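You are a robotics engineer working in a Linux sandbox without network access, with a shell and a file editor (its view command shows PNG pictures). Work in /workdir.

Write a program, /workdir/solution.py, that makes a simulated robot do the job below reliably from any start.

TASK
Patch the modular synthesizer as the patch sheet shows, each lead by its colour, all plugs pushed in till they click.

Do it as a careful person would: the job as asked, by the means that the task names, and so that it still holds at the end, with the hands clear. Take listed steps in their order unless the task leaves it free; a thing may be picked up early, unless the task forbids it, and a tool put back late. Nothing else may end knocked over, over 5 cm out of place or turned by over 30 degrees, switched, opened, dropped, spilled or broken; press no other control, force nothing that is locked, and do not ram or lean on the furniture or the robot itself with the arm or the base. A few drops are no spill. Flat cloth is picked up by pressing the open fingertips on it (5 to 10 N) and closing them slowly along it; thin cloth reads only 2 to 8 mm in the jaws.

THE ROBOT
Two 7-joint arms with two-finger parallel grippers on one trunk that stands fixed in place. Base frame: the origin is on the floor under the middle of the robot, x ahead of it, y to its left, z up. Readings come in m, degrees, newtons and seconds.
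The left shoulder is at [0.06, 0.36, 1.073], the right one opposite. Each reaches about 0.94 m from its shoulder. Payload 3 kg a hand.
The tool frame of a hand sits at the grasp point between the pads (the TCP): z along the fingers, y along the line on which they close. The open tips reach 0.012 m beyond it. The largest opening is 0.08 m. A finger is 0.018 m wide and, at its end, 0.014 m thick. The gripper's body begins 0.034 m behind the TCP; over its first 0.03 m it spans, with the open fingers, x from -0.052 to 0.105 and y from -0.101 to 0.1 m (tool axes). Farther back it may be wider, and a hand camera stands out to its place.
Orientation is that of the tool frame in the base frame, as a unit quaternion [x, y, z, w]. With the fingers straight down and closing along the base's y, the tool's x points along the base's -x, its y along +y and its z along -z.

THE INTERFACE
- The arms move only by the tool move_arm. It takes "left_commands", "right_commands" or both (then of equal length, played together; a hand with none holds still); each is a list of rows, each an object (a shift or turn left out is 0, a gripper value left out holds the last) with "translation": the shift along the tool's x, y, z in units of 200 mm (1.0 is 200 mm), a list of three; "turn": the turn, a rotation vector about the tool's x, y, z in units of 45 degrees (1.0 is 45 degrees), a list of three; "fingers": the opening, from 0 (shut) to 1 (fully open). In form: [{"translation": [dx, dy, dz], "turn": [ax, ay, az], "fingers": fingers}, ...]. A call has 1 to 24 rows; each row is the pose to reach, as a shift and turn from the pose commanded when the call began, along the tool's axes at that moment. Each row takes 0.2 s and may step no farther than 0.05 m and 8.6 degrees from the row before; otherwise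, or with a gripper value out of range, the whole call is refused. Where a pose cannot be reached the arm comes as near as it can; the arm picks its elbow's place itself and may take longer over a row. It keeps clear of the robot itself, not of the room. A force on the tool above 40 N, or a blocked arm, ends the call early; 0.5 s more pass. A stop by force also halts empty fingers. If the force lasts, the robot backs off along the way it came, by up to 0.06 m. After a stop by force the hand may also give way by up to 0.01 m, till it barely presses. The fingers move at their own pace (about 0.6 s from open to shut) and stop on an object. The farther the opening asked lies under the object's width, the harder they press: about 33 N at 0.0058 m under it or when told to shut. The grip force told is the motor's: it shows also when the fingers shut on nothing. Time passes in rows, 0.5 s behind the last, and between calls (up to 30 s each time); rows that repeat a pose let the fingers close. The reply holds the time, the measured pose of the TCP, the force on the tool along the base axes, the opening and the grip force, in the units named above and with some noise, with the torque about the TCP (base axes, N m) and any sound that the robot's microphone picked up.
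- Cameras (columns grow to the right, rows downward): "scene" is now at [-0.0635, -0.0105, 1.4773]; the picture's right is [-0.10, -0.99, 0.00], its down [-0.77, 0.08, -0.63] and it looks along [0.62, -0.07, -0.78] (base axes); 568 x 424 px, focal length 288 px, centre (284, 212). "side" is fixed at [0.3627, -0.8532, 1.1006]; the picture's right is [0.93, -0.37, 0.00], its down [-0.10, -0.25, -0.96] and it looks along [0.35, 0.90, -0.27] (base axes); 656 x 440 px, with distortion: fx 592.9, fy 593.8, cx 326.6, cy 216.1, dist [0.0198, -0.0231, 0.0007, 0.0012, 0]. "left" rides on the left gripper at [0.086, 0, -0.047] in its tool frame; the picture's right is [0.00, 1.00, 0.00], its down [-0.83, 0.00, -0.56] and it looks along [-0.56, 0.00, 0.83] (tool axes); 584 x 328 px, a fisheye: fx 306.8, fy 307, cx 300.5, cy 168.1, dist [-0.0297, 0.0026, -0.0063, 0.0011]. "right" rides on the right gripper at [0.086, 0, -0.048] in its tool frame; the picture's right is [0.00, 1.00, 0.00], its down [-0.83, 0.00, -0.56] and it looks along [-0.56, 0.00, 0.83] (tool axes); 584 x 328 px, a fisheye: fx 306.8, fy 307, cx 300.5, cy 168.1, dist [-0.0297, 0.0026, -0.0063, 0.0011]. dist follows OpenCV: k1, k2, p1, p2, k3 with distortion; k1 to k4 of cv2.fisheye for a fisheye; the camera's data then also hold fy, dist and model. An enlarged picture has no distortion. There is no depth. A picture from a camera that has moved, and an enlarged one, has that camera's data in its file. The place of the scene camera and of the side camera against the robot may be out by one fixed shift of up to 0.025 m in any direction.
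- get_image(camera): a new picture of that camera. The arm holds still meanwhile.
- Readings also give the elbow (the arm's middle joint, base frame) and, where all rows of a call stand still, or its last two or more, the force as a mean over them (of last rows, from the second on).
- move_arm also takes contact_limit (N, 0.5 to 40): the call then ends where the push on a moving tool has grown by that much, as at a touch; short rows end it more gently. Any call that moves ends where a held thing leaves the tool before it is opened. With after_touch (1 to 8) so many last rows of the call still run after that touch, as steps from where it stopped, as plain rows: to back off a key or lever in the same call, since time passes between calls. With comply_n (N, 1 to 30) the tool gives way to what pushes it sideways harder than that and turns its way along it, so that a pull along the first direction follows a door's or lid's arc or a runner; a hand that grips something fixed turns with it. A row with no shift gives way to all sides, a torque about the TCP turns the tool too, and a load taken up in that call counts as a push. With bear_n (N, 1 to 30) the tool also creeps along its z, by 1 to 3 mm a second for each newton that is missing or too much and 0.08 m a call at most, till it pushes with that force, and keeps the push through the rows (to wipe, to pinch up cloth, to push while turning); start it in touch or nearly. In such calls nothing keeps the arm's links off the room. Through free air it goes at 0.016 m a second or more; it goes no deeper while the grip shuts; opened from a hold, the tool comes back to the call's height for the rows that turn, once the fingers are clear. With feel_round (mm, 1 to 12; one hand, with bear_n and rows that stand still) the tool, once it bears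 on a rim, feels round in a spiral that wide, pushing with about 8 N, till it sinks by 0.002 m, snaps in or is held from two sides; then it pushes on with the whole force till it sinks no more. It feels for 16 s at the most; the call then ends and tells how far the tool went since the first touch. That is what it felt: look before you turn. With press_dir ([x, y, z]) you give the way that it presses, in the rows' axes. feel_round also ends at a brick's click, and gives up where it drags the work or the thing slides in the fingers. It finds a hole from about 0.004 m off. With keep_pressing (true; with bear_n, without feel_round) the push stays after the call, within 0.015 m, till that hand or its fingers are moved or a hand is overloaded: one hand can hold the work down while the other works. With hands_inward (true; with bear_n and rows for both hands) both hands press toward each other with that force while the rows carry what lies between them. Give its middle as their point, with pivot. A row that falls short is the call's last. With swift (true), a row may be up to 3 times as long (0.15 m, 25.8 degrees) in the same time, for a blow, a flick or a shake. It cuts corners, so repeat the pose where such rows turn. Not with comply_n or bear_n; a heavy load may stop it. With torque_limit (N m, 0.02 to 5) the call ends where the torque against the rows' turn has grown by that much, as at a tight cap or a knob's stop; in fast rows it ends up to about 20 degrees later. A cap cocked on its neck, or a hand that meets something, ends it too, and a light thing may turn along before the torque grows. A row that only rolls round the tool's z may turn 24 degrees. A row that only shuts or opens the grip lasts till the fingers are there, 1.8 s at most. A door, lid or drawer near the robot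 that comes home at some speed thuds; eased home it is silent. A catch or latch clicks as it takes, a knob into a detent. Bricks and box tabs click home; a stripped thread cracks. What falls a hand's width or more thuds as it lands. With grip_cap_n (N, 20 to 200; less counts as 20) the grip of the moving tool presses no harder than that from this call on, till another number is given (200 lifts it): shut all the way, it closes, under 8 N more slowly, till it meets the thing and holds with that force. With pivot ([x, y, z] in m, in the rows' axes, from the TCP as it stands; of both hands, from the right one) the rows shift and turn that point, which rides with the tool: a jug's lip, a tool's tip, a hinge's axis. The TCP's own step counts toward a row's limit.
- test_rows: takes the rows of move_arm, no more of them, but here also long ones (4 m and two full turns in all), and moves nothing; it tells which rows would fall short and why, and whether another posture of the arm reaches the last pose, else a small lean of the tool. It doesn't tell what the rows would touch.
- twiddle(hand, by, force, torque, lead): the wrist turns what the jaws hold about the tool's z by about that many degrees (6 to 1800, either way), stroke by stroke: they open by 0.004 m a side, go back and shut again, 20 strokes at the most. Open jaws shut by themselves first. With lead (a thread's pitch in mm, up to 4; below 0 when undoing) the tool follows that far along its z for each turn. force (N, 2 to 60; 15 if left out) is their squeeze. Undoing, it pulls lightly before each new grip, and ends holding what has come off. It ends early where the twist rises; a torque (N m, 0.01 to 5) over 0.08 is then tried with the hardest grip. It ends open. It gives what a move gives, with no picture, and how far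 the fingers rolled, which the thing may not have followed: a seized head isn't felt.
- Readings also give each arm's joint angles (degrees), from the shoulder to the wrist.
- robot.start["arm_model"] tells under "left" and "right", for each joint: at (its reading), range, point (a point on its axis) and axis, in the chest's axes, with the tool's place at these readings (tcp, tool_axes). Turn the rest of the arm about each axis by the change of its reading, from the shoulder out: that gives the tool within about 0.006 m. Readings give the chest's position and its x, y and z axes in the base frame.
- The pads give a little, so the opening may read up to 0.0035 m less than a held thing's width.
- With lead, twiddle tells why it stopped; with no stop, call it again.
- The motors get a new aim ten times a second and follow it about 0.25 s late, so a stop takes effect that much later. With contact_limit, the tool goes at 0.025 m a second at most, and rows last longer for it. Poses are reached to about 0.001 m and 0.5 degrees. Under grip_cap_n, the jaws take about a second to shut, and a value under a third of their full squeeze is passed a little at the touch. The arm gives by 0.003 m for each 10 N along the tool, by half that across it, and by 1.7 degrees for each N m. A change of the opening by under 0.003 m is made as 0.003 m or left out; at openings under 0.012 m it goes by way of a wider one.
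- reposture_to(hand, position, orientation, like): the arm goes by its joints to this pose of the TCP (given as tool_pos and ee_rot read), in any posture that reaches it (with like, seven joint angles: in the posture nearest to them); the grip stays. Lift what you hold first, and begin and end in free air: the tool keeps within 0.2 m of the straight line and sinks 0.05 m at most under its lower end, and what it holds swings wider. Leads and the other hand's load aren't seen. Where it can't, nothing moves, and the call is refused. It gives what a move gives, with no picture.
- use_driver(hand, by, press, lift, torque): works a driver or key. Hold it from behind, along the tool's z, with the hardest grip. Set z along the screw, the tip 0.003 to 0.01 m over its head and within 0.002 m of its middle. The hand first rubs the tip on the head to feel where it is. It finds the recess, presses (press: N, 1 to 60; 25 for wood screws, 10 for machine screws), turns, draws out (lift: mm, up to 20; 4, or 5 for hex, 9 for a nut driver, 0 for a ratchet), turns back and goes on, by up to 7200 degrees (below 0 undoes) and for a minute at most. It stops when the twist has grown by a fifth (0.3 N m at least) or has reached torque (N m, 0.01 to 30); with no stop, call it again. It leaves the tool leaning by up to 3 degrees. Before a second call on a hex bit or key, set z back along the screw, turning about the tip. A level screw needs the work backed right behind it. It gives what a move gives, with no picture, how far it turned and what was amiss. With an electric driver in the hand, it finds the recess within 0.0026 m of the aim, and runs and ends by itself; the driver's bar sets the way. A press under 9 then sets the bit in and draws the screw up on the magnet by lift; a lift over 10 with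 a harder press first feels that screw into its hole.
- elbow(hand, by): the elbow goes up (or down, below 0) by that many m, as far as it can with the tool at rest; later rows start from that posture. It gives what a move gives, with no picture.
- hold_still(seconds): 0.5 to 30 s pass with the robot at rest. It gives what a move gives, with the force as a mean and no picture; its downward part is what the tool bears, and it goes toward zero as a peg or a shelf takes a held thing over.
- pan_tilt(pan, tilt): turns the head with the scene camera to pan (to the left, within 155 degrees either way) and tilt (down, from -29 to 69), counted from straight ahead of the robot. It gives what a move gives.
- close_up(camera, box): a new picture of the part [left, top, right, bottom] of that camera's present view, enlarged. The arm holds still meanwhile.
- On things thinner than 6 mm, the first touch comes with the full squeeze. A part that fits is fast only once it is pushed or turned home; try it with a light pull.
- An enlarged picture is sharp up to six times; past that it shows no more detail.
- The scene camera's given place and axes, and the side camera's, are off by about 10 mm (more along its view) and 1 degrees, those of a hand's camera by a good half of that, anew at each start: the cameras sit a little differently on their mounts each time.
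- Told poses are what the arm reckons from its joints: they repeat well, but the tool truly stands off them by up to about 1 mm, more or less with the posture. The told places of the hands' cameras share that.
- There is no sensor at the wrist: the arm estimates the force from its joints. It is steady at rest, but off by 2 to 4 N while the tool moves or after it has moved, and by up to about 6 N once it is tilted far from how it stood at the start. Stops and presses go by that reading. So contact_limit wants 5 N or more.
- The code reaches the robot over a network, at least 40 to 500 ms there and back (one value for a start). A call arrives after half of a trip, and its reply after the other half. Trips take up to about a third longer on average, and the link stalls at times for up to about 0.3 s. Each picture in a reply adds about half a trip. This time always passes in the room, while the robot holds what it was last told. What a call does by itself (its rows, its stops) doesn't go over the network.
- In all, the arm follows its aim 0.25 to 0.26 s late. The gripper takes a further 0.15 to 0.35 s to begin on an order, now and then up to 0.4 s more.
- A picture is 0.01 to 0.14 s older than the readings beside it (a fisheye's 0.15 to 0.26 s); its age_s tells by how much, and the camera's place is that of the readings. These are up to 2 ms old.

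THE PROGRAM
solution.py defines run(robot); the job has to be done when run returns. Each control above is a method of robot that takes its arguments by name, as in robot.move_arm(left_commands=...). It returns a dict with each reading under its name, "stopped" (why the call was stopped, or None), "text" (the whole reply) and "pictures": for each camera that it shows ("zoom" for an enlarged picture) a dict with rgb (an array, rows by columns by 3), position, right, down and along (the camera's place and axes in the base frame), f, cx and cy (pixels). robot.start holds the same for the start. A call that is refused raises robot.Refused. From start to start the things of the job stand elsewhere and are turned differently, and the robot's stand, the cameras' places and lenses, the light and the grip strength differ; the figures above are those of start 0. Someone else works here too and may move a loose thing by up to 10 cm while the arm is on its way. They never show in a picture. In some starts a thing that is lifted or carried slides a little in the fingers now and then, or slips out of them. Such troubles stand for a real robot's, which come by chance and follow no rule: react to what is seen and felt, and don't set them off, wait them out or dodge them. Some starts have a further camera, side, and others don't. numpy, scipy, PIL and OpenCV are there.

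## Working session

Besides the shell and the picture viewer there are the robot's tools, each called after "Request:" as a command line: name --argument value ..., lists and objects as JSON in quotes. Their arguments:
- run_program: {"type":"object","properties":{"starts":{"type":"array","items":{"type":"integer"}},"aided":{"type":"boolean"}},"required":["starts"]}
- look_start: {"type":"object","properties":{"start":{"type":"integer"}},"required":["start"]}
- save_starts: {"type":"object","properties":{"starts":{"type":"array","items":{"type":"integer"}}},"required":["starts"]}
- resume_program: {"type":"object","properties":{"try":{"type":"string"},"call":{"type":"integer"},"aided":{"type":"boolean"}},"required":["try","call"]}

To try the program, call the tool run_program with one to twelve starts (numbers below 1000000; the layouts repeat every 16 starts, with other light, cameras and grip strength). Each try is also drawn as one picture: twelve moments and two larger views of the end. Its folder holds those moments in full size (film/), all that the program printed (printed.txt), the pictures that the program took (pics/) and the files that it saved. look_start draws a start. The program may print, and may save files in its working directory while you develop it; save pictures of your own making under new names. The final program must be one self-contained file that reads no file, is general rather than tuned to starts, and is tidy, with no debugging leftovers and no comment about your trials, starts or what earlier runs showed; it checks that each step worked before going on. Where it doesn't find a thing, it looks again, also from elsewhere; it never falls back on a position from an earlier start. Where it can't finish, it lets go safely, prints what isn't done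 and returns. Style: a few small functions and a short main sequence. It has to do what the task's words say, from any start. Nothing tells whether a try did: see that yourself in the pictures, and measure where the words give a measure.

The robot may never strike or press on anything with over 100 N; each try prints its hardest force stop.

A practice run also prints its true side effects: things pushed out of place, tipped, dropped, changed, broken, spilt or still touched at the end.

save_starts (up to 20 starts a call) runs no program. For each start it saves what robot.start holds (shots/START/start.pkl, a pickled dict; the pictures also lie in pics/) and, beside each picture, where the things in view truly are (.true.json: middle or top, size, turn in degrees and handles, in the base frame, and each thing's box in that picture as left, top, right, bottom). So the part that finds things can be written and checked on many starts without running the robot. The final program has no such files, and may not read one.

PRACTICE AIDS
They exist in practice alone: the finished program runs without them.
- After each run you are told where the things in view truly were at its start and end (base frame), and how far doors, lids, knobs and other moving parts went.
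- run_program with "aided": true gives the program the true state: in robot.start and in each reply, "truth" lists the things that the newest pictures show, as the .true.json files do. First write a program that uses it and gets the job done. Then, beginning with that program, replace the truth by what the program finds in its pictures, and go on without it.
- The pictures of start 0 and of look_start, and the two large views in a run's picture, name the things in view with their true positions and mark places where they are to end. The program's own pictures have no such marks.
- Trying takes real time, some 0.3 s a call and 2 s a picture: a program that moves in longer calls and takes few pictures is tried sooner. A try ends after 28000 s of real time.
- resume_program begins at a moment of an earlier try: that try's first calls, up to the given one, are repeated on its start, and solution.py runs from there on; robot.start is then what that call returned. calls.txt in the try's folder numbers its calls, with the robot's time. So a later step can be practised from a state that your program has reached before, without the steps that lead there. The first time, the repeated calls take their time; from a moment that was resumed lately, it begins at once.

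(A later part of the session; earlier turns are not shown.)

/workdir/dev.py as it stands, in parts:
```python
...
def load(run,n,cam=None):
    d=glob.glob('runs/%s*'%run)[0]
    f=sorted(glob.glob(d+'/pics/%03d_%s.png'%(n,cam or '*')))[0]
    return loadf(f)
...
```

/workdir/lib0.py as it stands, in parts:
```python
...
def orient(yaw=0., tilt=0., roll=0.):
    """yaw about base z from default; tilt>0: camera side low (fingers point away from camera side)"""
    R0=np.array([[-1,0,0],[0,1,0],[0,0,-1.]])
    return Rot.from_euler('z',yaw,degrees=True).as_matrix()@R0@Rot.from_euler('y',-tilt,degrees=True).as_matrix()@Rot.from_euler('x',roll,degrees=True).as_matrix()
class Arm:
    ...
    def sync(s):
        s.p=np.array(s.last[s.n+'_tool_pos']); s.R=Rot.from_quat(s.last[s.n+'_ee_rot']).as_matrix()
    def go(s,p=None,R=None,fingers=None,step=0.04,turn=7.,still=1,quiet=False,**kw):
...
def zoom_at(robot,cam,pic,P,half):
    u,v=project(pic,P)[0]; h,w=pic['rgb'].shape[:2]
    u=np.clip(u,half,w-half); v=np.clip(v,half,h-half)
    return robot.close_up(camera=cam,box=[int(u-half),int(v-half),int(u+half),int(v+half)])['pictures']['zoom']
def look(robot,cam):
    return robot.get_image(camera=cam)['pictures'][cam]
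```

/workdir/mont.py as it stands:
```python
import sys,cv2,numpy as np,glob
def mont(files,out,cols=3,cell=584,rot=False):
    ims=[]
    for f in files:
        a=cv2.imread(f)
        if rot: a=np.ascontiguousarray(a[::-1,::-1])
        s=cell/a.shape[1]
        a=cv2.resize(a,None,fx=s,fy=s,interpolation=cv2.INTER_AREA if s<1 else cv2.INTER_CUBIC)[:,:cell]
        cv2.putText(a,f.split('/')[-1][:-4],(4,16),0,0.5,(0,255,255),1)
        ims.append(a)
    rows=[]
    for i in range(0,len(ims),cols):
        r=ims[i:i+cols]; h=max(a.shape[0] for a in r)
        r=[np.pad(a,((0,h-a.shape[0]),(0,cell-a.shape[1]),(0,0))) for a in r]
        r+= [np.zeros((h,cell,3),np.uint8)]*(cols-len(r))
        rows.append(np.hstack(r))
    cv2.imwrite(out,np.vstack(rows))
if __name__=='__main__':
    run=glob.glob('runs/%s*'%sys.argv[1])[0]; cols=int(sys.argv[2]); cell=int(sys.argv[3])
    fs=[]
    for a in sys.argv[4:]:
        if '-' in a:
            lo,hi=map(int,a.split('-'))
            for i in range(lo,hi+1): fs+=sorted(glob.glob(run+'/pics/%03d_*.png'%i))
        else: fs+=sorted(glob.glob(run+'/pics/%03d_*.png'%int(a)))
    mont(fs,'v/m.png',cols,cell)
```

View /workdir/v/m.png

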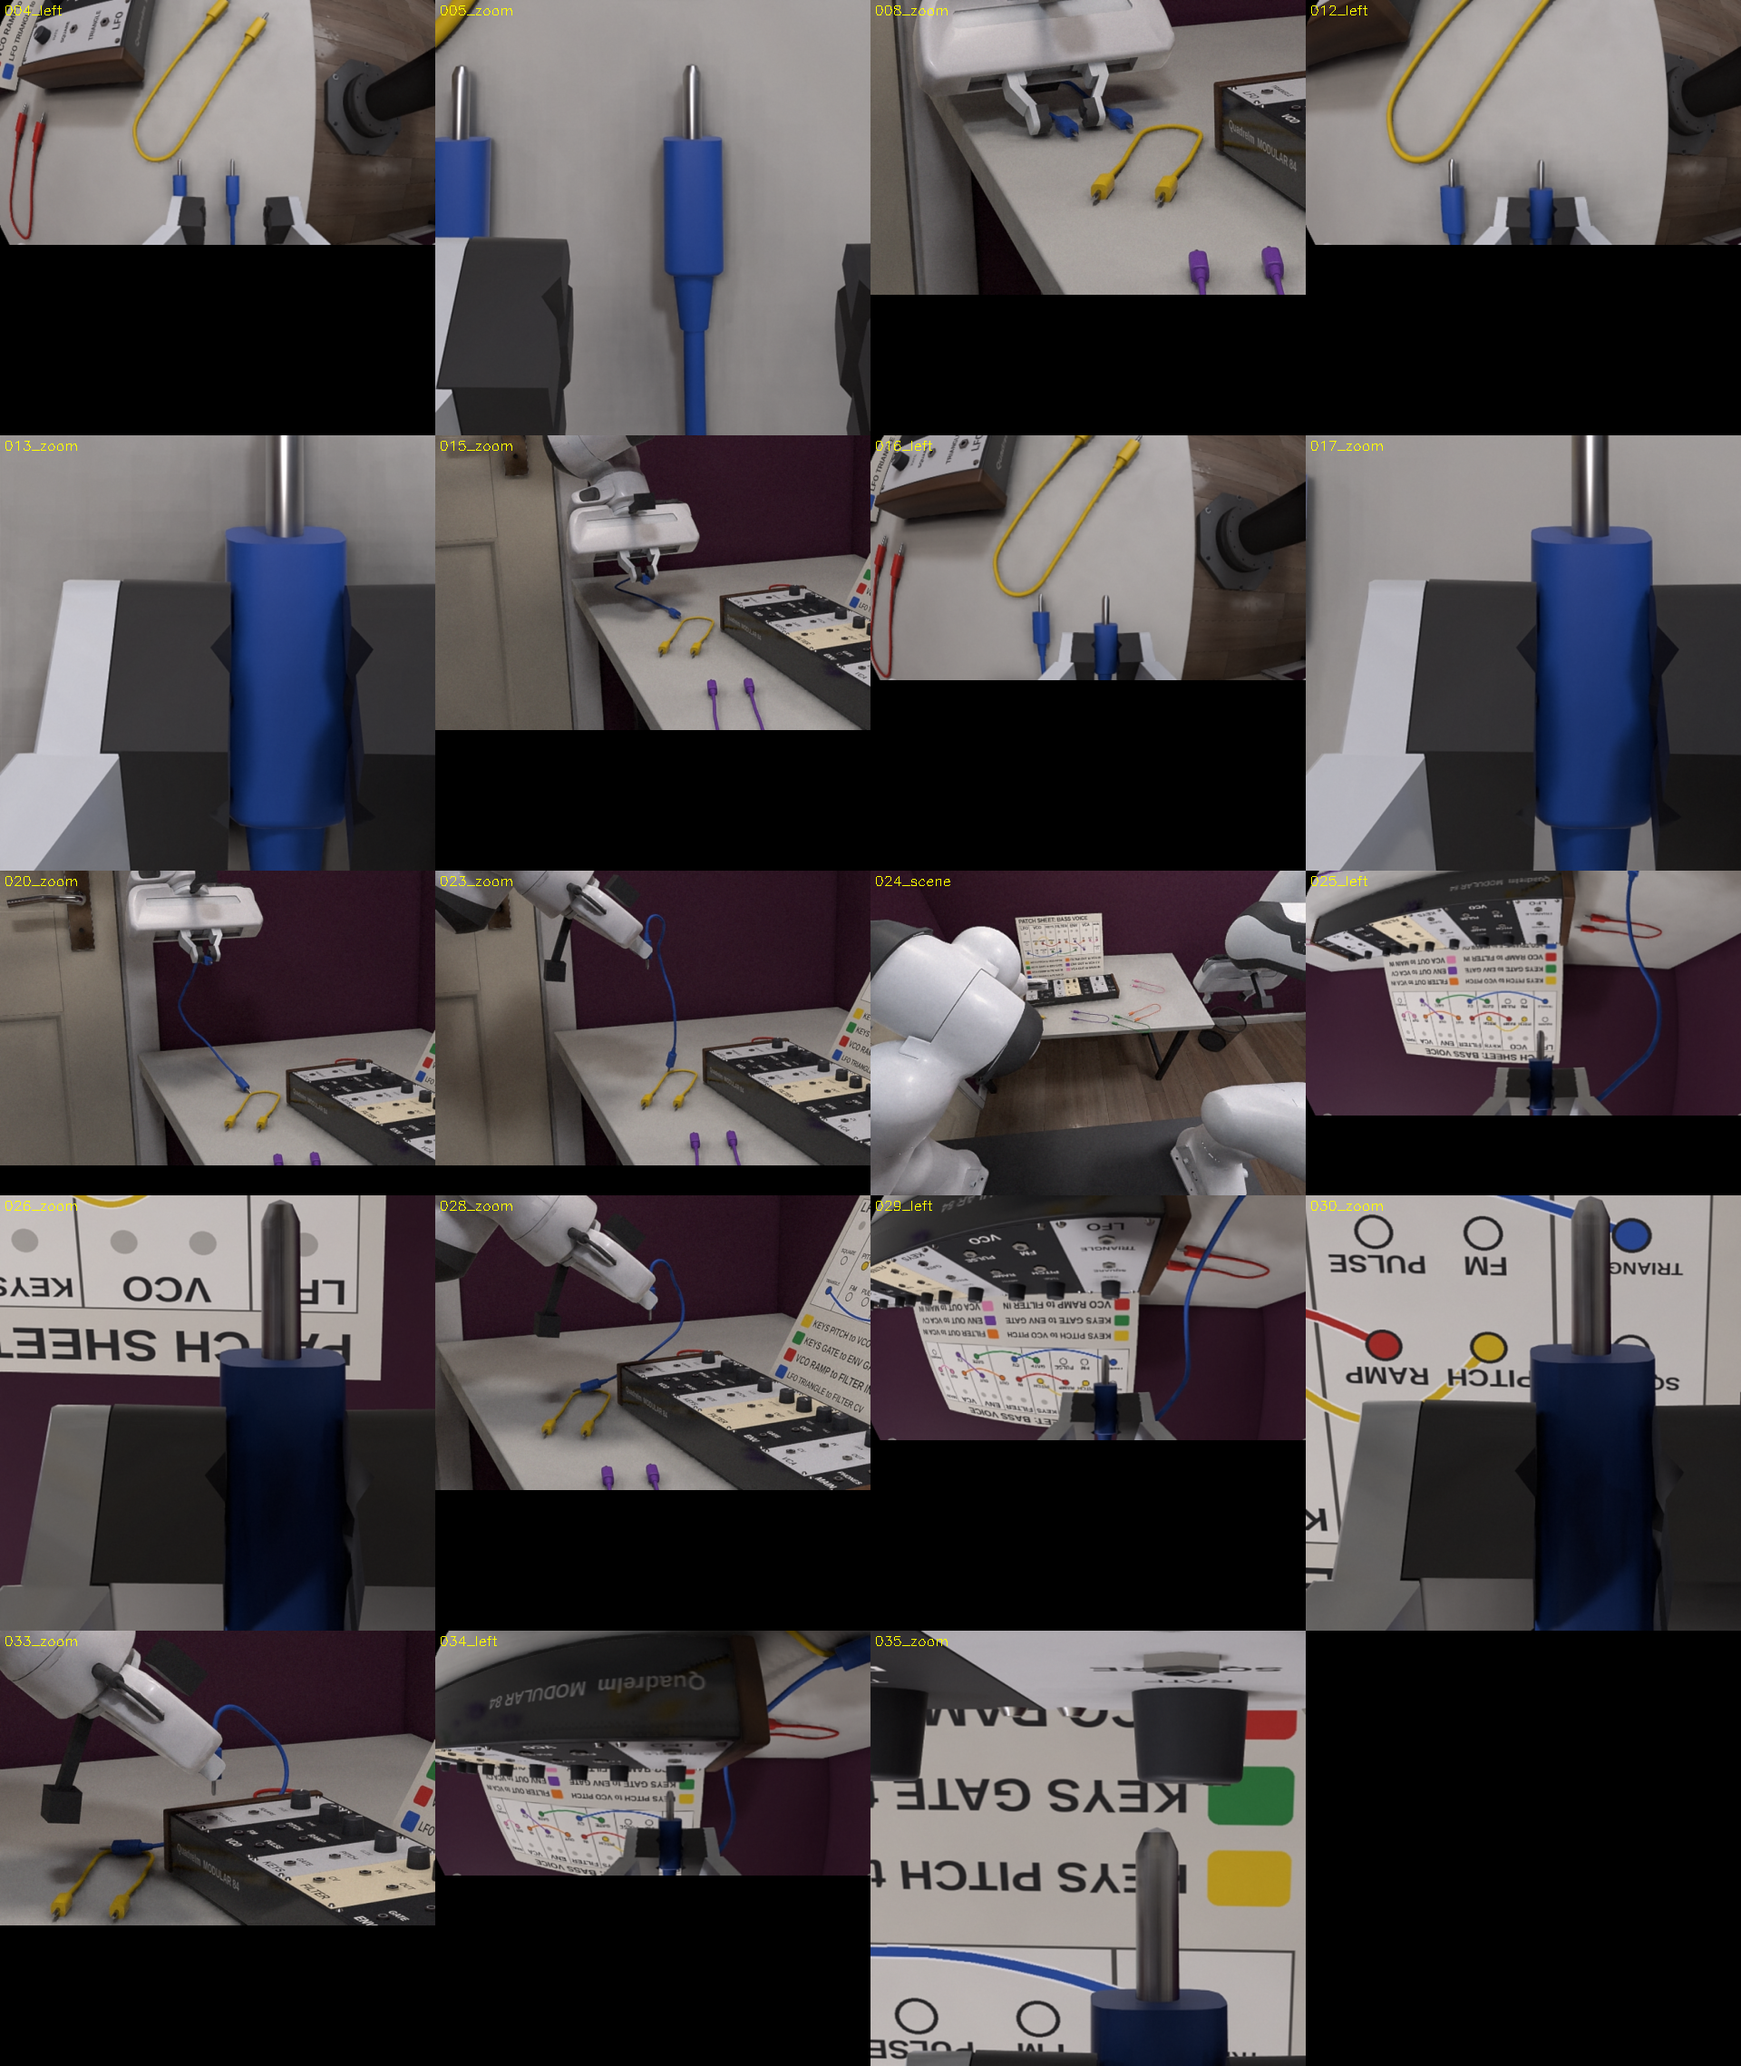

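```bash
cd /workdir; tail -3 runs/004*/calls.txt; cat > e3.py <<'EOF'
SIDE=pickle.loads(%r)
def side(robot,P,half=110):
    return zoom_at(robot,'side',dict(SIDE,rgb=np.zeros((440,656,3))),P,half)
def run(robot):
    robot.start=robot.hold_still(seconds=0.5)
    L,R=Arm(robot,'left'),Arm(robot,'right')
    print([t for t in robot.start.get('truth',[]) if 'blue' in t['name']])
    L.go(L.p+[-0.0012,-0.0003,-0.012])
    side(robot,[0.745,0.18,0.81],40)
    for i in range(12):
        L.go(L.p+[0,0,-0.002],still=2)
        if L.last['left_contact_force'][2]>25: break
    side(robot,[0.745,0.18,0.81],40)
    p=look(robot,'left')
    L.go(fingers=0.25)
    L.go(L.p+L.R@[0,0,-0.06])
    side(robot,[0.745,0.18,0.81],40)
    L.go(L.p+[-0.03,0,0.1])
    side(robot,[0.745,0.2,0.81],100)
    p=look(robot,'left')
    r=robot.get_image(camera='side')
    print([t for t in r.get('truth',[]) if 'blue' in t['name']])
EOF
python3 - <<'EOF'
import pickle
d=pickle.load(open('/workdir/shots/0/start.pkl','rb'))['pictures']['side']
d={k:(v.tolist() if hasattr(v,'tolist') else v) for k,v in d.items() if k!='rgb'}
s=open('/workdir/e3.py').read().replace('pickle.loads(%r)','{k:(np.array(v) if isinstance(v,list) else v) for k,v in %r.items()}'%d)
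open('/workdir/e3.py','w').write(s)
EOF
cat lib0.py e3.py > solution.py
```

```text
28 28.1 s close_up
29 28.4 s get_image
30 28.7 s close_up
```

Request:
resume_program --try "004_start0" --call 30 --aided true

```text
start 0: the program ran to its end; ended at 54 s after 24 calls; force stops 0; side effects: none; picture: runs/005_start0/film.png
truly, at the start (base frame, m): yellow patch lead middle [0.679, 0.228, 0.743]; yellow plug middle [0.656, 0.135, 0.745], turned -68.0 degrees; yellow plug middle [0.617, 0.155, 0.745], turned -167.0 degrees; green patch lead middle [0.573, -0.277, 0.743]; green plug middle [0.593, -0.183, 0.745], turned 15.0 degrees; green plug middle [0.633, -0.202, 0.745], turned 5.0 degrees; red patch lead middle [0.886, 0.368, 0.743]; red plug middle [0.891, 0.272, 0.745], turned -150.0 degrees; red plug middle [0.847, 0.28, 0.745], turned -150.0 degrees; blue patch lead middle [0.638, 0.398, 0.743]; blue plug middle [0.67, 0.308, 0.745], turned -134.0 degrees; blue plug middle [0.626, 0.303, 0.745], turned -34.0 degrees; orange patch lead middle [0.663, -0.365, 0.743]; orange plug middle [0.606, -0.288, 0.745], turned 62.0 degrees; orange plug middle [0.645, -0.27, 0.745], turned 64.0 degrees; purple patch lead middle [0.635, -0.101, 0.743]
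truly, at the end (base frame, m): yellow patch lead middle [0.679, 0.228, 0.743]; yellow plug middle [0.656, 0.135, 0.745], turned -66.0 degrees; yellow plug middle [0.617, 0.155, 0.745], turned -67.0 degrees; green patch lead middle [0.573, -0.277, 0.743]; green plug middle [0.593, -0.183, 0.745], turned 15.0 degrees; green plug middle [0.633, -0.202, 0.745], turned 5.0 degrees; red patch lead middle [0.886, 0.368, 0.743]; red plug middle [0.891, 0.272, 0.745], turned -150.0 degrees; red plug middle [0.847, 0.28, 0.745], turned -150.0 degrees; blue patch lead middle [0.786, 0.225, 0.8]; blue plug middle [0.701, 0.276, 0.747], turned 55.0 degrees; blue plug middle [0.746, 0.181, 0.804], turned -1.0 degrees; orange patch lead middle [0.663, -0.365, 0.743]; orange plug middle [0.606, -0.288, 0.745], turned 62.0 degrees; orange plug middle [0.645, -0.27, 0.745], turned 64.0 degrees; purple patch lead middle [0.635, -0.101, 0.743]
5, -28.1, 83.8] None []
left t 33.9 at [0.7351 0.1806 0.8243] err 0.0007 0.0 F [1.5, -2.6, -2.1] w 0.0101 33.2 q [58.2, 62.7, -55.8, 110.8, -37.2, -28.2, 83.7] None []
left t 35.2 at [0.7349 0.1806 0.8219] err 0.0002 0.0 F [1.1, -2.4, -1.6] w 0.0101 33.0 q [58.2, 63.0, -55.7, 110.7, -36.9, -28.4, 83.7] None []
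left t 36.5 at [0.7349 0.1811 0.8203] err 0.0008 0.2 F [0.8, -1.0, -0.2] w 0.0101 33.3 q [58.3, 63.4, -55.8, 110.7, -36.6, -28.4, 83.6] None []
left t 37.8 at [0.7351 0.181  0.8195] err 0.0019 0.2 F [1.0, 0.2, 1.4] w 0.0101 33.1 q [58.4, 63.6, -55.8, 110.7, -36.3, -28.4, 83.6] None []
left t 39.1 at [0.7347 0.1809 0.8181] err 0.0024 0.2 F [1.3, 0.7, 3.0] w 0.0101 32.8 q [58.4, 63.9, -55.8, 110.7, -36.0, -28.6, 83.5] None []
left t 40.6 at [0.7348 0.181  0.8151] err 0.0015 0.1 F [2.6, 0.3, 0.6] w 0.0101 33.0 q [58.3, 64.2, -55.7, 110.5, -35.8, -28.6, 83.5] None []
left t 41.9 at [0.7346 0.1812 0.8144] err 0.0028 0.2 F [2.2, 0.3, 3.3] w 0.0101 33.0 q [58.4, 64.5, -55.7, 110.5, -35.4, -28.8, 83.4] None []
left t 43.2 at [0.7349 0.1809 0.8137] err 0.0040 0.3 F [1.2, 0.3, 5.5] w 0.0101 32.1 q [58.4, 64.7, -55.8, 110.5, -35.1, -28.9, 83.4] None []
left t 44.5 at [0.7349 0.1811 0.8128] err 0.0051 0.4 F [0.7, 0.5, 7.8] w 0.0101 33.3 q [58.5, 64.9, -55.8, 110.5, -34.8, -29.1, 83.3] None []
left t 45.8 at [0.7348 0.1813 0.8121] err 0.0064 0.4 F [-0.3, 0.4, 10.7] w 0.0101 33.1 q [58.5, 65.2, -55.8, 110.4, -34.4, -29.2, 83.3] None []
left t 47.0 at [0.7349 0.1811 0.8081] err 0.0044 0.3 F [0.4, 0.7, 6.6] w 0.0101 32.7 q [58.4, 65.6, -55.6, 110.2, -34.2, -29.3, 83.3] None ['heard: snap']
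left t 49.5 at [0.7348 0.1811 0.8081] err 0.0044 0.3 F [1.5, -2.9, -1.5] w 0.0199 0.0 q [58.4, 65.6, -55.6, 110.2, -34.1, -29.3, 83.1] None []
left t 50.8 at [0.6899 0.1806 0.8438] err 0.0004 0.1 F [0.6, -2.9, -1.9] w 0.0199 0.1 q [66.4, 59.2, -60.0, 122.1, -34.1, -31.3, 80.8] None []
left t 52.6 at [0.6599 0.1805 0.944 ] err 0.0004 0.2 F [1.1, -2.7, -2.5] w 0.0199 0.1 q [75.7, 40.4, -69.0, 131.0, -45.2, -23.2, 78.7] None []
[{'name': 'blue patch lead', 'centre': [0.786, 0.225, 0.8], 'corners': [[0.833, 0.232, 0.786], [0.835, 0.238, 0.805], [0.719, 0.263, 0.75], [0.746, 0.181, 0.825]], 'top_z': 0.849}, {'name': 'blue plug', 'centre': [0.701, 0.276, 0.747], 'size': [0.011, 0.011, 0.048], 'yaw': 55.0, 'tilt': 84, 'foot_top_z': [0.737, 0.757]}, {'name': 'blue plug', 'centre': [0.746, 0.181, 0.804], 'size': [0.011, 0.011, 0.048], 'yaw': -1.0, 'tilt': 1, 'foot_top_z': [0.779, 0.828]}]
```

```bash
cd /workdir; python3 mont.py 005 3 584 1-80
```

```text
(no output)
```

View /workdir/v/m.png

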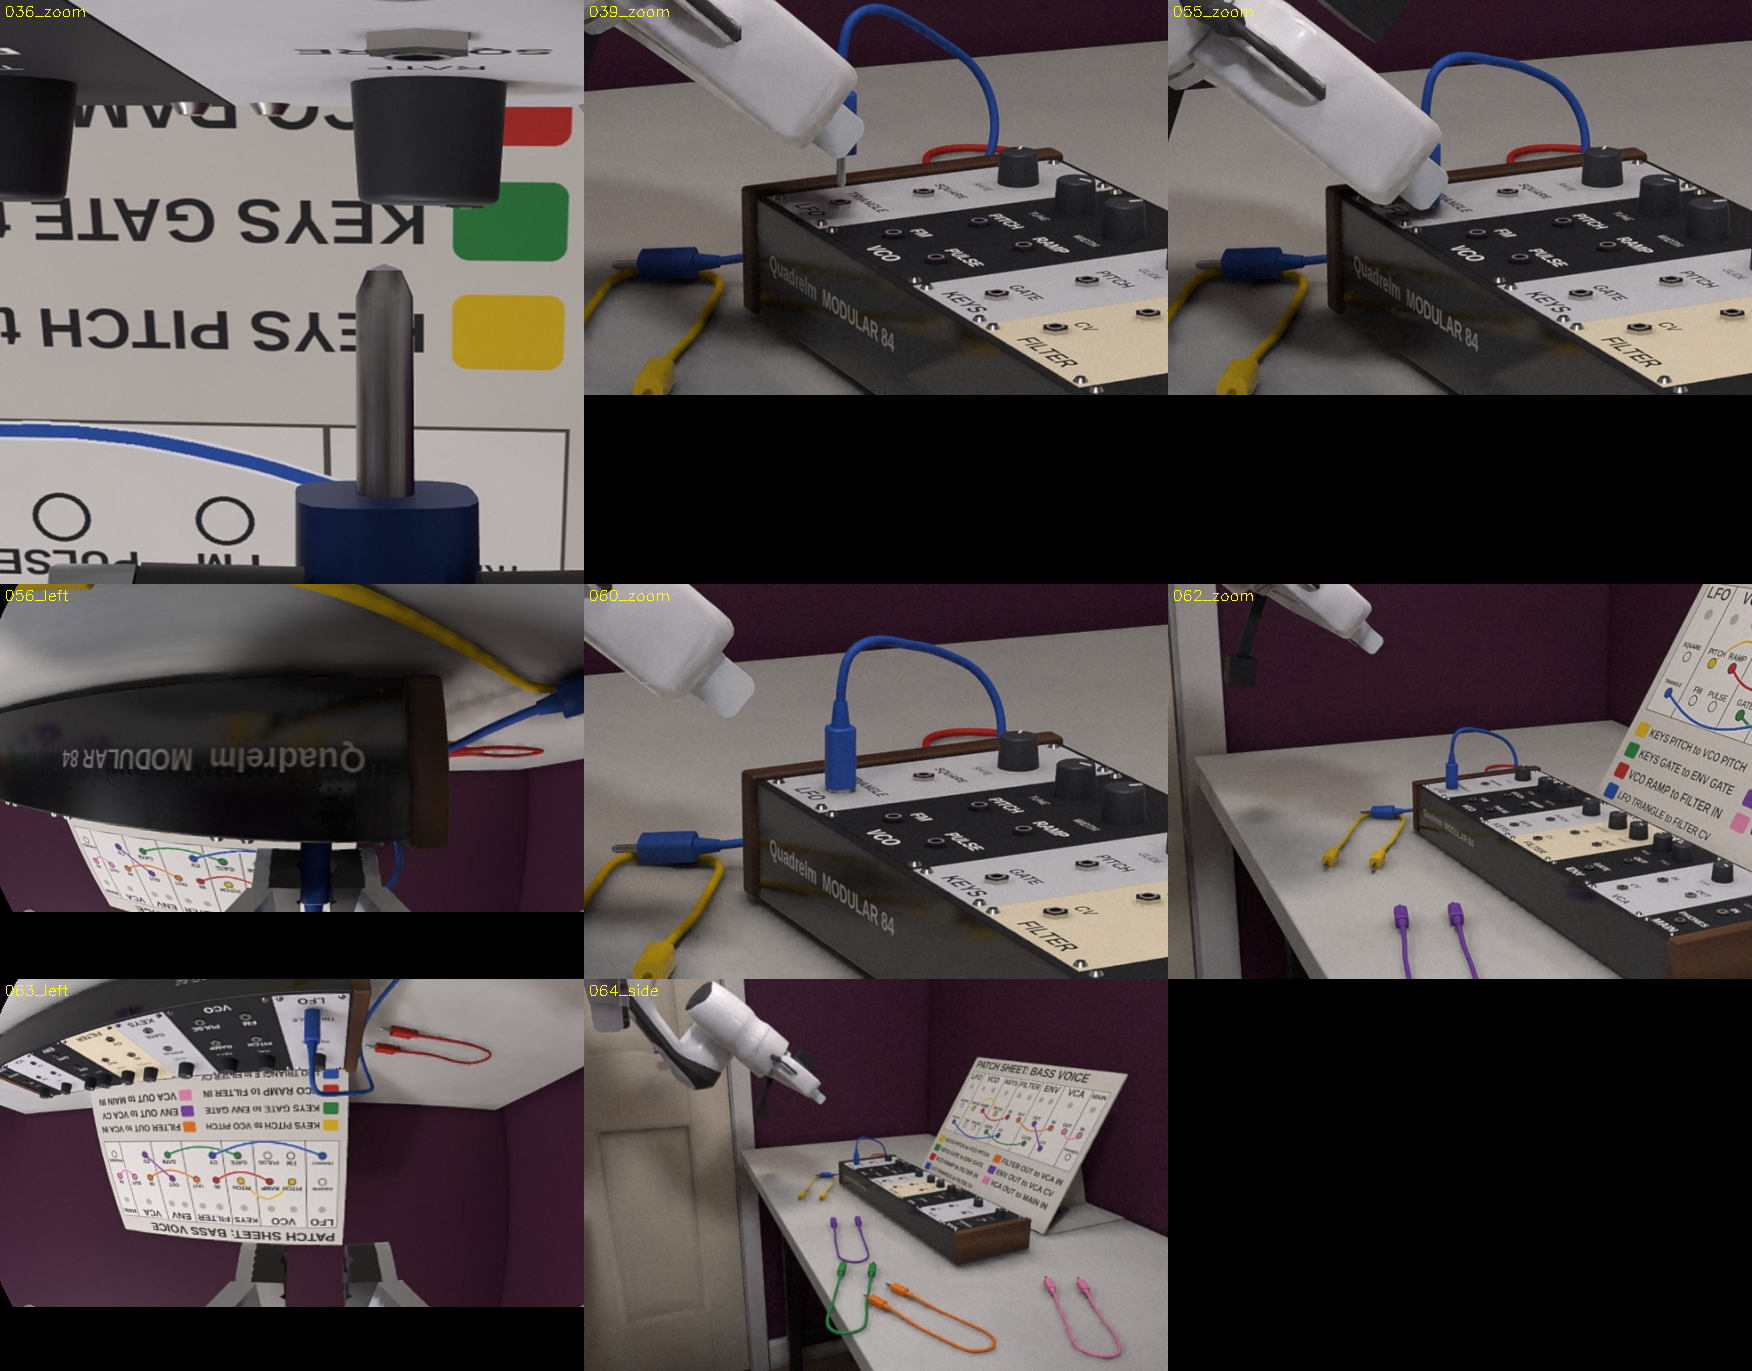

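```bash
cd /workdir; head -3 e3.py > side0.py; cat > e4.py <<'EOF'
def run(robot):
    robot.start=robot.hold_still(seconds=0.5)
    L,R=Arm(robot,'left'),Arm(robot,'right')
    P0=L.p+[-0.0015,-0.0002,-0.013]; R0=L.R.copy()
    tip=np.array([0.7455,0.1806,0.798])
    def plug():
        r=robot.close_up(camera='side',box=[250,170,350,240])
        return [(t['centre'],t['tilt']) for t in r['truth'] if t['name']=='blue plug' and t['centre'][2]>0.78]
    for dx,dy,pitch in [(0,0,0),(1,0,0),(-1,0,0),(1.5,0,0),(-1.5,0,0),(0,1.5,0),(0,-1.5,0),(2,0,0),(-2,0,0),(0,2,0),(0,-2,0),(0,0,5),(0,0,-4)]:
        T=Rot.from_euler('y',pitch,degrees=True).as_matrix()
        P=tip+T@(P0-tip)+np.array([dx,dy,0])/1000
        L.go(P,T@R0,quiet=True)
        r=L.go(P-[0,0,0.014],step=0.002,contact_limit=7,quiet=True)
        print(dx,dy,pitch,'sunk %.1f'%(1000*(P[2]-r['left_tool_pos'][2])),r['left_contact_force'],bool(r['stopped']))
        L.go(P,quiet=True)
    print(plug())
    for dx,dy in [(2.5,0),(-2,2)]:
        P=P0+np.array([dx,dy,0])/1000
        L.go(P,R0,quiet=True)
        r=L.go(P-[0,0,0.014],step=0.002,contact_limit=5)
        r=robot.move_arm(left_commands=[{}]*3,bear_n=8,feel_round=4,press_dir=[float(x) for x in L.R.T@[0,0,-1]])
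        print([l for l in r['text'].split('\n') if not l.startswith(('right','chest','head'))])
        L.last=r; L.sync()
        print(plug())
        L.go(L.p+[0,0,0.016],step=0.004)
        print(plug())
EOF
cat lib0.py side0.py e4.py > solution.py
```

```text
(no output)
```

Request:
resume_program --try "004_start0" --call 30 --aided true

```text
start 0: the program ran to its end; ended at 120 s after 53 calls; force stops 0; side effects: syn blue lead b is still touched; picture: runs/006_start0/film.png
truly, at the start (base frame, m): yellow patch lead middle [0.679, 0.228, 0.743]; yellow plug middle [0.656, 0.135, 0.745], turned -68.0 degrees; yellow plug middle [0.617, 0.155, 0.745], turned -167.0 degrees; green patch lead middle [0.573, -0.277, 0.743]; green plug middle [0.593, -0.183, 0.745], turned 15.0 degrees; green plug middle [0.633, -0.202, 0.745], turned 5.0 degrees; red patch lead middle [0.886, 0.368, 0.743]; red plug middle [0.891, 0.272, 0.745], turned -150.0 degrees; red plug middle [0.847, 0.28, 0.745], turned -150.0 degrees; blue patch lead middle [0.638, 0.398, 0.743]; blue plug middle [0.67, 0.308, 0.745], turned -134.0 degrees; blue plug middle [0.626, 0.303, 0.745], turned -34.0 degrees; orange patch lead middle [0.663, -0.365, 0.743]; orange plug middle [0.606, -0.288, 0.745], turned 62.0 degrees; orange plug middle [0.645, -0.27, 0.745], turned 64.0 degrees; purple patch lead middle [0.635, -0.101, 0.743]
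truly, at the end (base frame, m): yellow patch lead middle [0.679, 0.228, 0.743]; yellow plug middle [0.656, 0.135, 0.745], turned -66.0 degrees; yellow plug middle [0.617, 0.155, 0.745], turned -67.0 degrees; green patch lead middle [0.573, -0.277, 0.743]; green plug middle [0.593, -0.183, 0.745], turned 15.0 degrees; green plug middle [0.633, -0.202, 0.745], turned 5.0 degrees; red patch lead middle [0.886, 0.368, 0.743]; red plug middle [0.847, 0.28, 0.745], turned -150.0 degrees; blue patch lead middle [0.786, 0.222, 0.807]; blue plug middle [0.701, 0.276, 0.747], turned 55.0 degrees; blue plug middle [0.739, 0.173, 0.826], turned 0.0 degrees; orange patch lead middle [0.663, -0.365, 0.743]; orange plug middle [0.606, -0.288, 0.745], turned 62.0 degrees; orange plug middle [0.645, -0.27, 0.745], turned 64.0 degrees; purple patch lead middle [0.635, -0.101, 0.743]; purple plug middle [0.635, -0.005, 0.745], turned 126.0 degrees
823], 5)]
left t 88.6 at [0.7367 0.1796 0.8218] err 0.0093 0.3 F [1.4, -1.9, -2.5] w 0.0101 32.9 q [56.3, 60.5, -51.9, 111.6, -31.6, -26.8, 75.4] stopped in row 6 (left hand): the force on the tool changed by as much as was asked; the commanded pose now lies on the row's line, as far along as the tool got ["stopped in row 6 (left hand): the force on the tool changed by as much as was asked; the commanded pose now lies on the row's line, as far along as the tool got"]
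['time: 95.1', 'left_tool_pos: [0.7354, 0.182, 0.8129]', 'left_ee_rot: [0.005, 0.912, -0.003, 0.41]', 'left_contact_force: [3.2, -3.5, -0.2]', 'left_mean force: [1.13, -2.85, 4.88]', 'left_moment: [0.13, 0.09, -0.07]', 'left_width: 0.0101', 'left_gripper_force: 32.9', 'left_joint angles: [56.1, 62.3, -51.7, 111.7, -29.2, -28.9, 74.1]', 'left_elbow: [0.283, 0.1439, 1.175]', "left joints allow a turn about the tool's z of: [300.0, -140.0]", 'the left tool went since the first touch: [-0.0012, 0.0024, -0.0091]', 'stopped in row 3 (left hand): it sank and bears again, or is held from two sides; the commanded pose is now the measured one']
[([0.746, 0.182, 0.809], 2)]
left t 97.3 at [0.7355 0.1822 0.8285] err 0.0005 0.0 F [2.9, -2.9, -2.4] w 0.0101 33.4 q [56.1, 59.5, -51.8, 112.7, -30.8, -27.9, 73.5] None []
[([0.746, 0.182, 0.825], 2)]
left t 100.5 at [0.7327 0.1825 0.8215] err 0.0090 0.3 F [3.4, -2.8, -0.5] w 0.0101 33.2 q [56.1, 59.9, -51.3, 112.9, -30.1, -27.5, 73.4] stopped in row 6 (left hand): the force on the tool changed by as much as was asked; the commanded pose now lies on the row's line, as far along as the tool got ["stopped in row 6 (left hand): the force on the tool changed by as much as was asked; the commanded pose now lies on the row's line, as far along as the tool got"]
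['time: 117.6', 'left_tool_pos: [0.7307, 0.1727, 0.8174]', 'left_ee_rot: [-0.003, 0.912, -0.002, 0.41]', 'left_contact_force: [5.0, -3.1, 6.0]', 'left_mean force: [1.59, -2.5, 5.95]', 'left_moment: [0.09, -0.2, -0.03]', 'left_width: 0.0101', 'left_gripper_force: 33.0', 'left_joint angles: [56.9, 60.2, -50.1, 113.2, -25.8, -27.0, 70.7]', 'left_elbow: [0.2771, 0.1431, 1.184]', "left joints allow a turn about the tool's z of: [310.0, -150.0]", 'the left tool went since the first touch: [-0.0019, -0.01, -0.0041]']
[([0.74, 0.173, 0.814], 16)]
left t 119.8 at [0.7295 0.1734 0.8292] err 0.0044 0.5 F [1.4, -1.7, -1.2] w 0.0101 32.9 q [56.8, 57.6, -50.0, 114.2, -27.4, -25.8, 69.9] None []
[([0.739, 0.173, 0.826], 16)]
```

```bash
cd /workdir; head -16 runs/006*/printed.txt
```

```text
0 0 0 sunk 5.9 [-1.2, -2.2, -1.8] True
1 0 0 sunk 5.8 [-0.7, -2.4, -2.8] True
-1 0 0 sunk 5.4 [1.8, -1.4, -0.6] True
1.5 0 0 sunk 4.8 [0.4, -3.1, 0.3] True
-1.5 0 0 sunk 6.2 [0.9, -3.4, -1.9] True
0 1.5 0 sunk 10.5 [1.8, -2.9, -3.4] True
0 -1.5 0 sunk 4.7 [0.0, -2.7, -1.8] True
2 0 0 sunk 4.5 [1.6, -2.3, -1.3] True
-2 0 0 sunk 6.1 [0.4, -2.6, -2.4] True
0 2 0 sunk 9.7 [2.7, -3.7, -1.6] True
0 -2 0 sunk 4.7 [2.8, -2.4, -1.1] True
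0 0 5 sunk 4.6 [2.4, -2.1, -0.2] True
0 0 -4 sunk 10.2 [3.0, -2.8, -2.6] True
[([0.744, 0.18, 0.823], 5)]
left t 88.6 at [0.7367 0.1796 0.8218] err 0.0093 0.3 F [1.4, -1.9, -2.5] w 0.0101 32.9 q [56.3, 60.5, -51.9, 111.6, -31.6, -26.8, 75.4] stopped in row 6 (left hand): the force on the tool changed by as much as was asked; the commanded pose now lies on the row's line, as far along as the tool got ["stopped in row 6 (left hand): the force on the tool changed by as much as was asked; the commanded pose now lies on the row's line, as far along as the tool got"]
['time: 95.1', 'left_tool_pos: [0.7354, 0.182, 0.8129]', 'left_ee_rot: [0.005, 0.912, -0.003, 0.41]', 'left_contact_force: [3.2, -3.5, -0.2]', 'left_mean force: [1.13, -2.85, 4.88]', 'left_moment: [0.13, 0.09, -0.07]', 'left_width: 0.0101', 'left_gripper_force: 32.9', 'left_joint angles: [56.1, 62.3, -51.7, 111.7, -29.2, -28.9, 74.1]', 'left_elbow: [0.283, 0.1439, 1.175]', "left joints allow a turn about the tool's z of: [300.0, -140.0]", 'the left tool went since the first touch: [-0.0012, 0.0024, -0.0091]', 'stopped in row 3 (left hand): it sank and bears again, or is held from two sides; the commanded pose is now the measured one']
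```

```bash
cd /workdir; cat > lib1.py <<'EOF'
import numpy as np, cv2, pickle, time
from scipy.spatial.transform import Rotation as Rot
UP=np.array([0,0,1.])
def unit(v):
    v=np.asarray(v,float); return v/np.linalg.norm(v)
def frame(ang):
    yaw,tilt,roll=ang
    return Rot.from_euler('ZYX',[yaw,180-tilt,roll],degrees=True).as_matrix()
class Arm:
    def __init__(s,robot,name,reply=None,yaw=0):
        s.r=robot; s.n=name; s.last=reply or robot.start; s.ang=np.array([yaw,0,0.]); s.sync()
    def measured(s):
        return np.array(s.last[s.n+'_tool_pos']),Rot.from_quat(s.last[s.n+'_ee_rot']).as_matrix()
    def sync(s):
        s.p,R=s.measured()
        a=Rot.from_matrix(R@np.diag([-1,1,-1.])).as_euler('ZYX',degrees=True)*[1,-1,-1]
        a[0]+=360*np.round((s.ang[0]-a[0])/360); s.ang=a
        assert np.abs(frame(a)-R).max()<1e-3
    @property
    def R(s): return frame(s.ang)
    def go(s,p=None,ang=None,fingers=None,step=0.04,turn=7.,still=1,quiet=False,pivot_at=np.zeros(3),**kw):
        p=s.p if p is None else np.array(p,float); ang=s.ang if ang is None else np.array(ang,float)
        p0,a0=s.p.copy(),s.ang.copy()
        c0,c1=p0+frame(a0)@pivot_at,p+frame(ang)@pivot_at
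        n=int(max(1,np.ceil(np.linalg.norm(p-p0)/step),np.ceil(np.linalg.norm(ang-a0)/turn)))
        ts=[(i+1)/n for i in range(n)]+[1]*still
        poses=[(c0+(c1-c0)*t-frame(a0+(ang-a0)*t)@pivot_at,a0+(ang-a0)*t) for t in ts]
        for k in range(0,len(poses),24):
            rows=[]; R=s.R
            for q,a in poses[k:k+24]:
                row={'translation':(R.T@(q-s.p)/0.2).tolist(),'turn':(np.degrees(Rot.from_matrix(R.T@frame(a)).as_rotvec())/45).tolist()}
                if fingers is not None: row['fingers']=fingers
                rows.append(row)
            s.last=s.r.move_arm(**{s.n+'_commands':rows},**kw)
            start=s.p
            s.p,s.ang=poses[k:k+24][-1]
            m,M=s.measured()
            e=np.linalg.norm(m-s.p); a=np.degrees(Rot.from_matrix(M.T@s.R).magnitude())
            extra=[l for l in s.last['text'].split('\n') if not l.startswith(('left_','right_','chest','head','time','left joints','right joints'))]
            if not quiet: print(s.n,'t',s.last['time'],'at',m,'err %.4f %.1f'%(e,a),'F',s.last[s.n+'_contact_force'],'w',s.last[s.n+'_width'],s.last[s.n+'_gripper_force'],'q',s.last[s.n+'_joint angles'],extra)
            if s.last['stopped'] and "row's line" in s.last['stopped']:
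                d=unit(s.p-start); s.p=start+d*((m-start)@d); break
            if s.last['stopped'] or e>0.01 or a>4:
                s.sync(); break
        return s.last
    def settle(s,quiet=True):
        goal=s.p.copy()
        for _ in range(3):
            m,_R=s.measured()
            if np.linalg.norm(m-goal)<0.00025: break
            s.p=m; s.go(goal,still=2,quiet=quiet)
def project(pic,P):
    v=np.atleast_2d(P)-pic['position']
    c=np.stack([v@pic['right'],v@pic['down'],v@pic['along']],1)
    if pic.get('model')=='fisheye':
        r=np.hypot(c[:,0],c[:,1])+1e-12; th=np.arctan2(r,c[:,2]); k=pic['dist']
        d=th*(1+k[0]*th**2+k[1]*th**4+k[2]*th**6+k[3]*th**8)/r
        return np.stack([pic['cx']+pic['f']*d*c[:,0],pic['cy']+pic['fy']*d*c[:,1]],1)
    return np.stack([pic['cx']+pic['f']*c[:,0]/c[:,2],pic['cy']+pic['f']*c[:,1]/c[:,2]],1)
def zoom_at(robot,cam,pic,P,half):
    u,v=project(pic,P)[0]; h,w=pic['rgb'].shape[:2]
    u=np.clip(u,half,w-half); v=np.clip(v,half,h-half)
    return robot.close_up(camera=cam,box=[int(u-half),int(v-half),int(u+half),int(v+half)])['pictures']['zoom']
def look(robot,cam):
    return robot.get_image(camera=cam)['pictures'][cam]
EOF
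python3 -c "
from lib1 import *
import lib0
print(np.abs(frame([30,20,0])-lib0.orient(30,20)).max(), frame([0,20,0]).round(2), frame([0,0,10]).round(2))
for a in ([30,20,7],[-200,85,-3]):
    R=frame(a); print(Rot.from_matrix(R@np.diag([-1,1,-1.])).as_euler('ZYX',degrees=True)*[1,-1,-1])
"
cat > e5.py <<'EOF'
def run(robot):
    L,R=Arm(robot,'left'),Arm(robot,'right')
    c=np.array([0.626,0.303,0.7455]); a=unit([0.626-0.624,0.303-0.325,0])
    yaw=np.degrees(np.arctan2(-a[1],-a[0])); al=15
    print(robot.test_rows(left_commands=[{'translation':[0,0,0.5],'turn':[0,0,-3]}])['text'])
    print(robot.test_rows(left_commands=[{'translation':[-3,0,0.5],'turn':[0,0,0]}])['text'])
    print(robot.test_rows(left_commands=[{'translation':[0,0,0.5],'turn':[0,0,1]}]))
    front=c+a*0.010
    tcp=front-a*0.014+np.array([0,0,0.0095])
    L.go(tcp+[0,0,0.08],[yaw,-al,0],fingers=0.35,still=2)
    p=look(robot,'left')
    L.go(tcp+[0,0,0.008])
    L.go(tcp-[0,0,0.006],step=0.002,contact_limit=6)
    L.go(L.p+[0,0,0.001])
    L.go(fingers=0,still=0)
    loc=L.R.T@(front-L.p); print('front in tool',loc)
    p=look(robot,'left'); zoom_at(robot,'left',p,front,50)
    L.go(L.p+[0,0,0.12])
    S=np.array([0.62,0.12,0.92]); A=[-90,90-al,0]
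    L.go(S-frame(A)@loc,A,still=2)
    B=[90,88,0]; pb=S+[0,0,-0.012]
    R.go(pb-frame(B)@[0,0,0.08],B,fingers=0.3,still=2)
    side(robot,S)
    robot.pan_tilt(pan=5,tilt=40)
    p=look(robot,'scene'); zoom_at(robot,'scene',p,S,45)
    p=look(robot,'right'); zoom_at(robot,'right',p,S,50)
    p=look(robot,'left'); zoom_at(robot,'left',p,S,50)
    R.go(pb-frame(B)@[0,0,0.002],step=0.02)
    R.go(fingers=0,still=0)
    p=look(robot,'right'); zoom_at(robot,'right',p,S,50)
    L.go(fingers=0.27,still=0)
    p=look(robot,'scene'); zoom_at(robot,'scene',p,S,45)
    A2=[-90,25,0]; loc2=np.array([0.009,0,0.018])
    L.go(S-frame(A2)@loc2,A2,pivot_at=np.array([0,0,0.006]),still=2)
    zoom_at(robot,'scene',p,S,45)
    L.go(fingers=0,still=0)
    R.go(fingers=0.3,still=0)
    R.go(pb-frame(B)@[0,0,0.08])
    p=look(robot,'left'); zoom_at(robot,'left',p,S,50)
    R.go([0.55,-0.2,1.0],[0,0,0])
    A3=[0,25,0]
    L.go(np.array([0.7455,0.1806,0.794+0.014+0.04])-frame(A3)@loc2,A3,still=2)
    side(robot,L.p,60)
    p=look(robot,'left'); zoom_at(robot,'left',p,L.p+L.R@loc2,50)
    L.go(L.p-[0,0,0.03],still=2)
    side(robot,L.p,60)
    p=look(robot,'left'); zoom_at(robot,'left',p,L.p+L.R@loc2,50)
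EOF
cat lib1.py side0.py e5.py > solution.py
```

```text
1.6653345369377348e-16 [[-0.94  0.    0.34]
 [ 0.    1.    0.  ]
 [-0.34  0.   -0.94]] [[-1.    0.    0.  ]
 [ 0.    0.98 -0.17]
 [-0.   -0.17 -0.98]]
[30. 20.  7.]
[160.  85.  -3.]
```

Request:
run_program --starts '[0]'

```text
start 0: the program ran to its end; ended at 54 s after 46 calls; force stops 0; side effects: none; picture: runs/007_start0/film.png
truly, at the start (base frame, m): yellow patch lead middle [0.679, 0.228, 0.743]; yellow plug middle [0.656, 0.135, 0.745], turned -68.0 degrees; yellow plug middle [0.617, 0.155, 0.745], turned -167.0 degrees; green patch lead middle [0.573, -0.277, 0.743]; green plug middle [0.593, -0.183, 0.745], turned 15.0 degrees; green plug middle [0.633, -0.202, 0.745], turned 5.0 degrees; red patch lead middle [0.886, 0.368, 0.743]; red plug middle [0.891, 0.272, 0.745], turned -150.0 degrees; red plug middle [0.847, 0.28, 0.745], turned -150.0 degrees; blue patch lead middle [0.638, 0.398, 0.743]; blue plug middle [0.67, 0.308, 0.745], turned -134.0 degrees; blue plug middle [0.626, 0.303, 0.745], turned -34.0 degrees; orange patch lead middle [0.663, -0.365, 0.743]; orange plug middle [0.606, -0.288, 0.745], turned 62.0 degrees; orange plug middle [0.645, -0.27, 0.745], turned 64.0 degrees; purple patch lead middle [0.635, -0.101, 0.743]
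truly, at the end (base frame, m): yellow patch lead middle [0.679, 0.227, 0.743]; yellow plug middle [0.656, 0.133, 0.745], turned -161.0 degrees; yellow plug middle [0.617, 0.155, 0.745], turned -98.0 degrees; green patch lead middle [0.573, -0.277, 0.743]; green plug middle [0.593, -0.183, 0.745], turned 15.0 degrees; green plug middle [0.633, -0.202, 0.745], turned 5.0 degrees; red patch lead middle [0.886, 0.368, 0.743]; red plug middle [0.891, 0.272, 0.745], turned -150.0 degrees; red plug middle [0.847, 0.28, 0.745], turned -150.0 degrees; blue patch lead middle [0.635, 0.011, 0.765]; blue plug middle [0.635, 0.1, 0.746], turned 1.0 degrees; blue plug middle [0.689, 0.03, 0.746], turned -124.0 degrees; orange patch lead middle [0.663, -0.365, 0.743]; orange plug middle [0.606, -0.288, 0.745], turned 62.0 degrees; orange plug middle [0.645, -0.27, 0.745], turned 64.0 degrees; purple patch lead middle [0.636, -0.101, 0.743]
10.8 at [0.6251 0.3075 0.754 ] err 0.0008 0.2 F [0.8, -2.6, 1.0] w 0.0101 33.3 q [1.1, 36.0, 3.4, 120.4, 31.7, 24.8, 69.9] []
front in tool [1.12712359e-02 3.34056836e-17 1.20270213e-02]
left t 12.9 at [0.625  0.3073 0.8746] err 0.0008 0.2 F [0.7, -2.5, -0.4] w 0.0101 32.8 q [4.1, 19.9, -1.0, 124.1, 25.8, 36.8, 77.3] []
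left t 18.6 at [0.6195 0.1644 0.9223] err 0.0016 0.1 F [-1.6, -3.7, -2.4] w 0.0098 33.4 q [-29.6, 36.7, 31.5, 129.4, -66.8, -32.4, 10.4] []
left t 22.4 at [0.62   0.1465 0.9229] err 0.0210 37.3 F [0.0, -3.4, -3.5] w 0.0098 33.5 q [-56.0, 58.8, 73.2, 139.1, 8.8, -15.8, -78.2] ['the left forearm leant on something, up to 28 N', 'stops so far: 1', 'stopped in row 2 (left hand): the arm was blocked (forearm on something outside); the commanded pose is now the measured one']
right t 27.4 at [0.6197 0.0397 0.9112] err 0.0006 0.2 F [2.4, 1.4, 1.0] w 0.0244 0.1 q [50.8, 45.5, -34.4, 108.0, 122.5, 93.1, -141.4] ['stops so far: 1']
right t 32.3 at [0.619 0.118 0.908] err 0.0010 0.2 F [3.9, 1.1, 0.6] w 0.0244 0.0 q [54.2, 49.0, -31.2, 100.2, 127.6, 86.0, -138.8] ['stops so far: 1']
right t 33.6 at [0.6189 0.1167 0.9077] err 0.0017 0.2 F [0.0, -0.9, 1.5] w 0.0 23.6 q [54.1, 49.0, -31.2, 100.3, 127.5, 86.1, -138.9] ['stops so far: 1']
left t 35.4 at [0.6219 0.1495 0.9237] err 0.0036 0.4 F [4.8, 1.7, -1.1] w 0.021 0.0 q [-56.2, 58.7, 73.2, 139.0, 8.7, -16.0, -78.2] ['stops so far: 1']
left t 38.5 at [0.6202 0.1199 0.9407] err 0.0008 0.3 F [1.0, -3.1, -1.4] w 0.0218 0.0 q [-36.1, 30.4, 57.5, 120.0, -2.3, 35.4, -72.2] ['stops so far: 1']
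left t 40.0 at [0.6203 0.12   0.9407] err 0.0009 0.3 F [1.1, -3.0, -1.5] w 0.0 26.0 q [-36.1, 30.4, 57.5, 120.1, -2.2, 35.4, -72.2] ['stops so far: 1']
right t 41.3 at [0.619  0.1185 0.9079] err 0.0011 0.2 F [1.5, 1.5, -0.3] w 0.0241 0.0 q [54.2, 49.0, -31.1, 100.1, 127.6, 85.9, -138.8] ['stops so far: 1']
right t 42.6 at [0.6193 0.0403 0.9109] err 0.0008 0.2 F [1.4, -0.5, 1.4] w 0.0241 0.1 q [51.2, 45.7, -34.8, 108.1, 122.8, 93.2, -141.2] ['stops so far: 1']
right t 47.7 at [ 0.5496 -0.1998  1.0001] err 0.0005 0.3 F [1.1, 0.0, -1.0] w 0.0241 0.0 q [106.6, 27.1, -92.5, 128.6, 32.3, 57.3, -5.2] ['heard: thud', 'stops so far: 1']
left t 51.4 at [0.7466 0.1797 0.868 ] err 0.0011 0.3 F [0.1, -2.0, -0.5] w 0.0 25.8 q [23.8, 36.1, -9.7, 107.8, -6.6, 12.7, 23.0] ['stops so far: 1']
left t 53.5 at [0.7463 0.1807 0.8378] err 0.0004 0.3 F [1.3, -3.1, -0.5] w 0.0 25.7 q [23.7, 39.7, -9.7, 107.0, -6.5, 10.0, 23.4] ['stops so far: 1']
```

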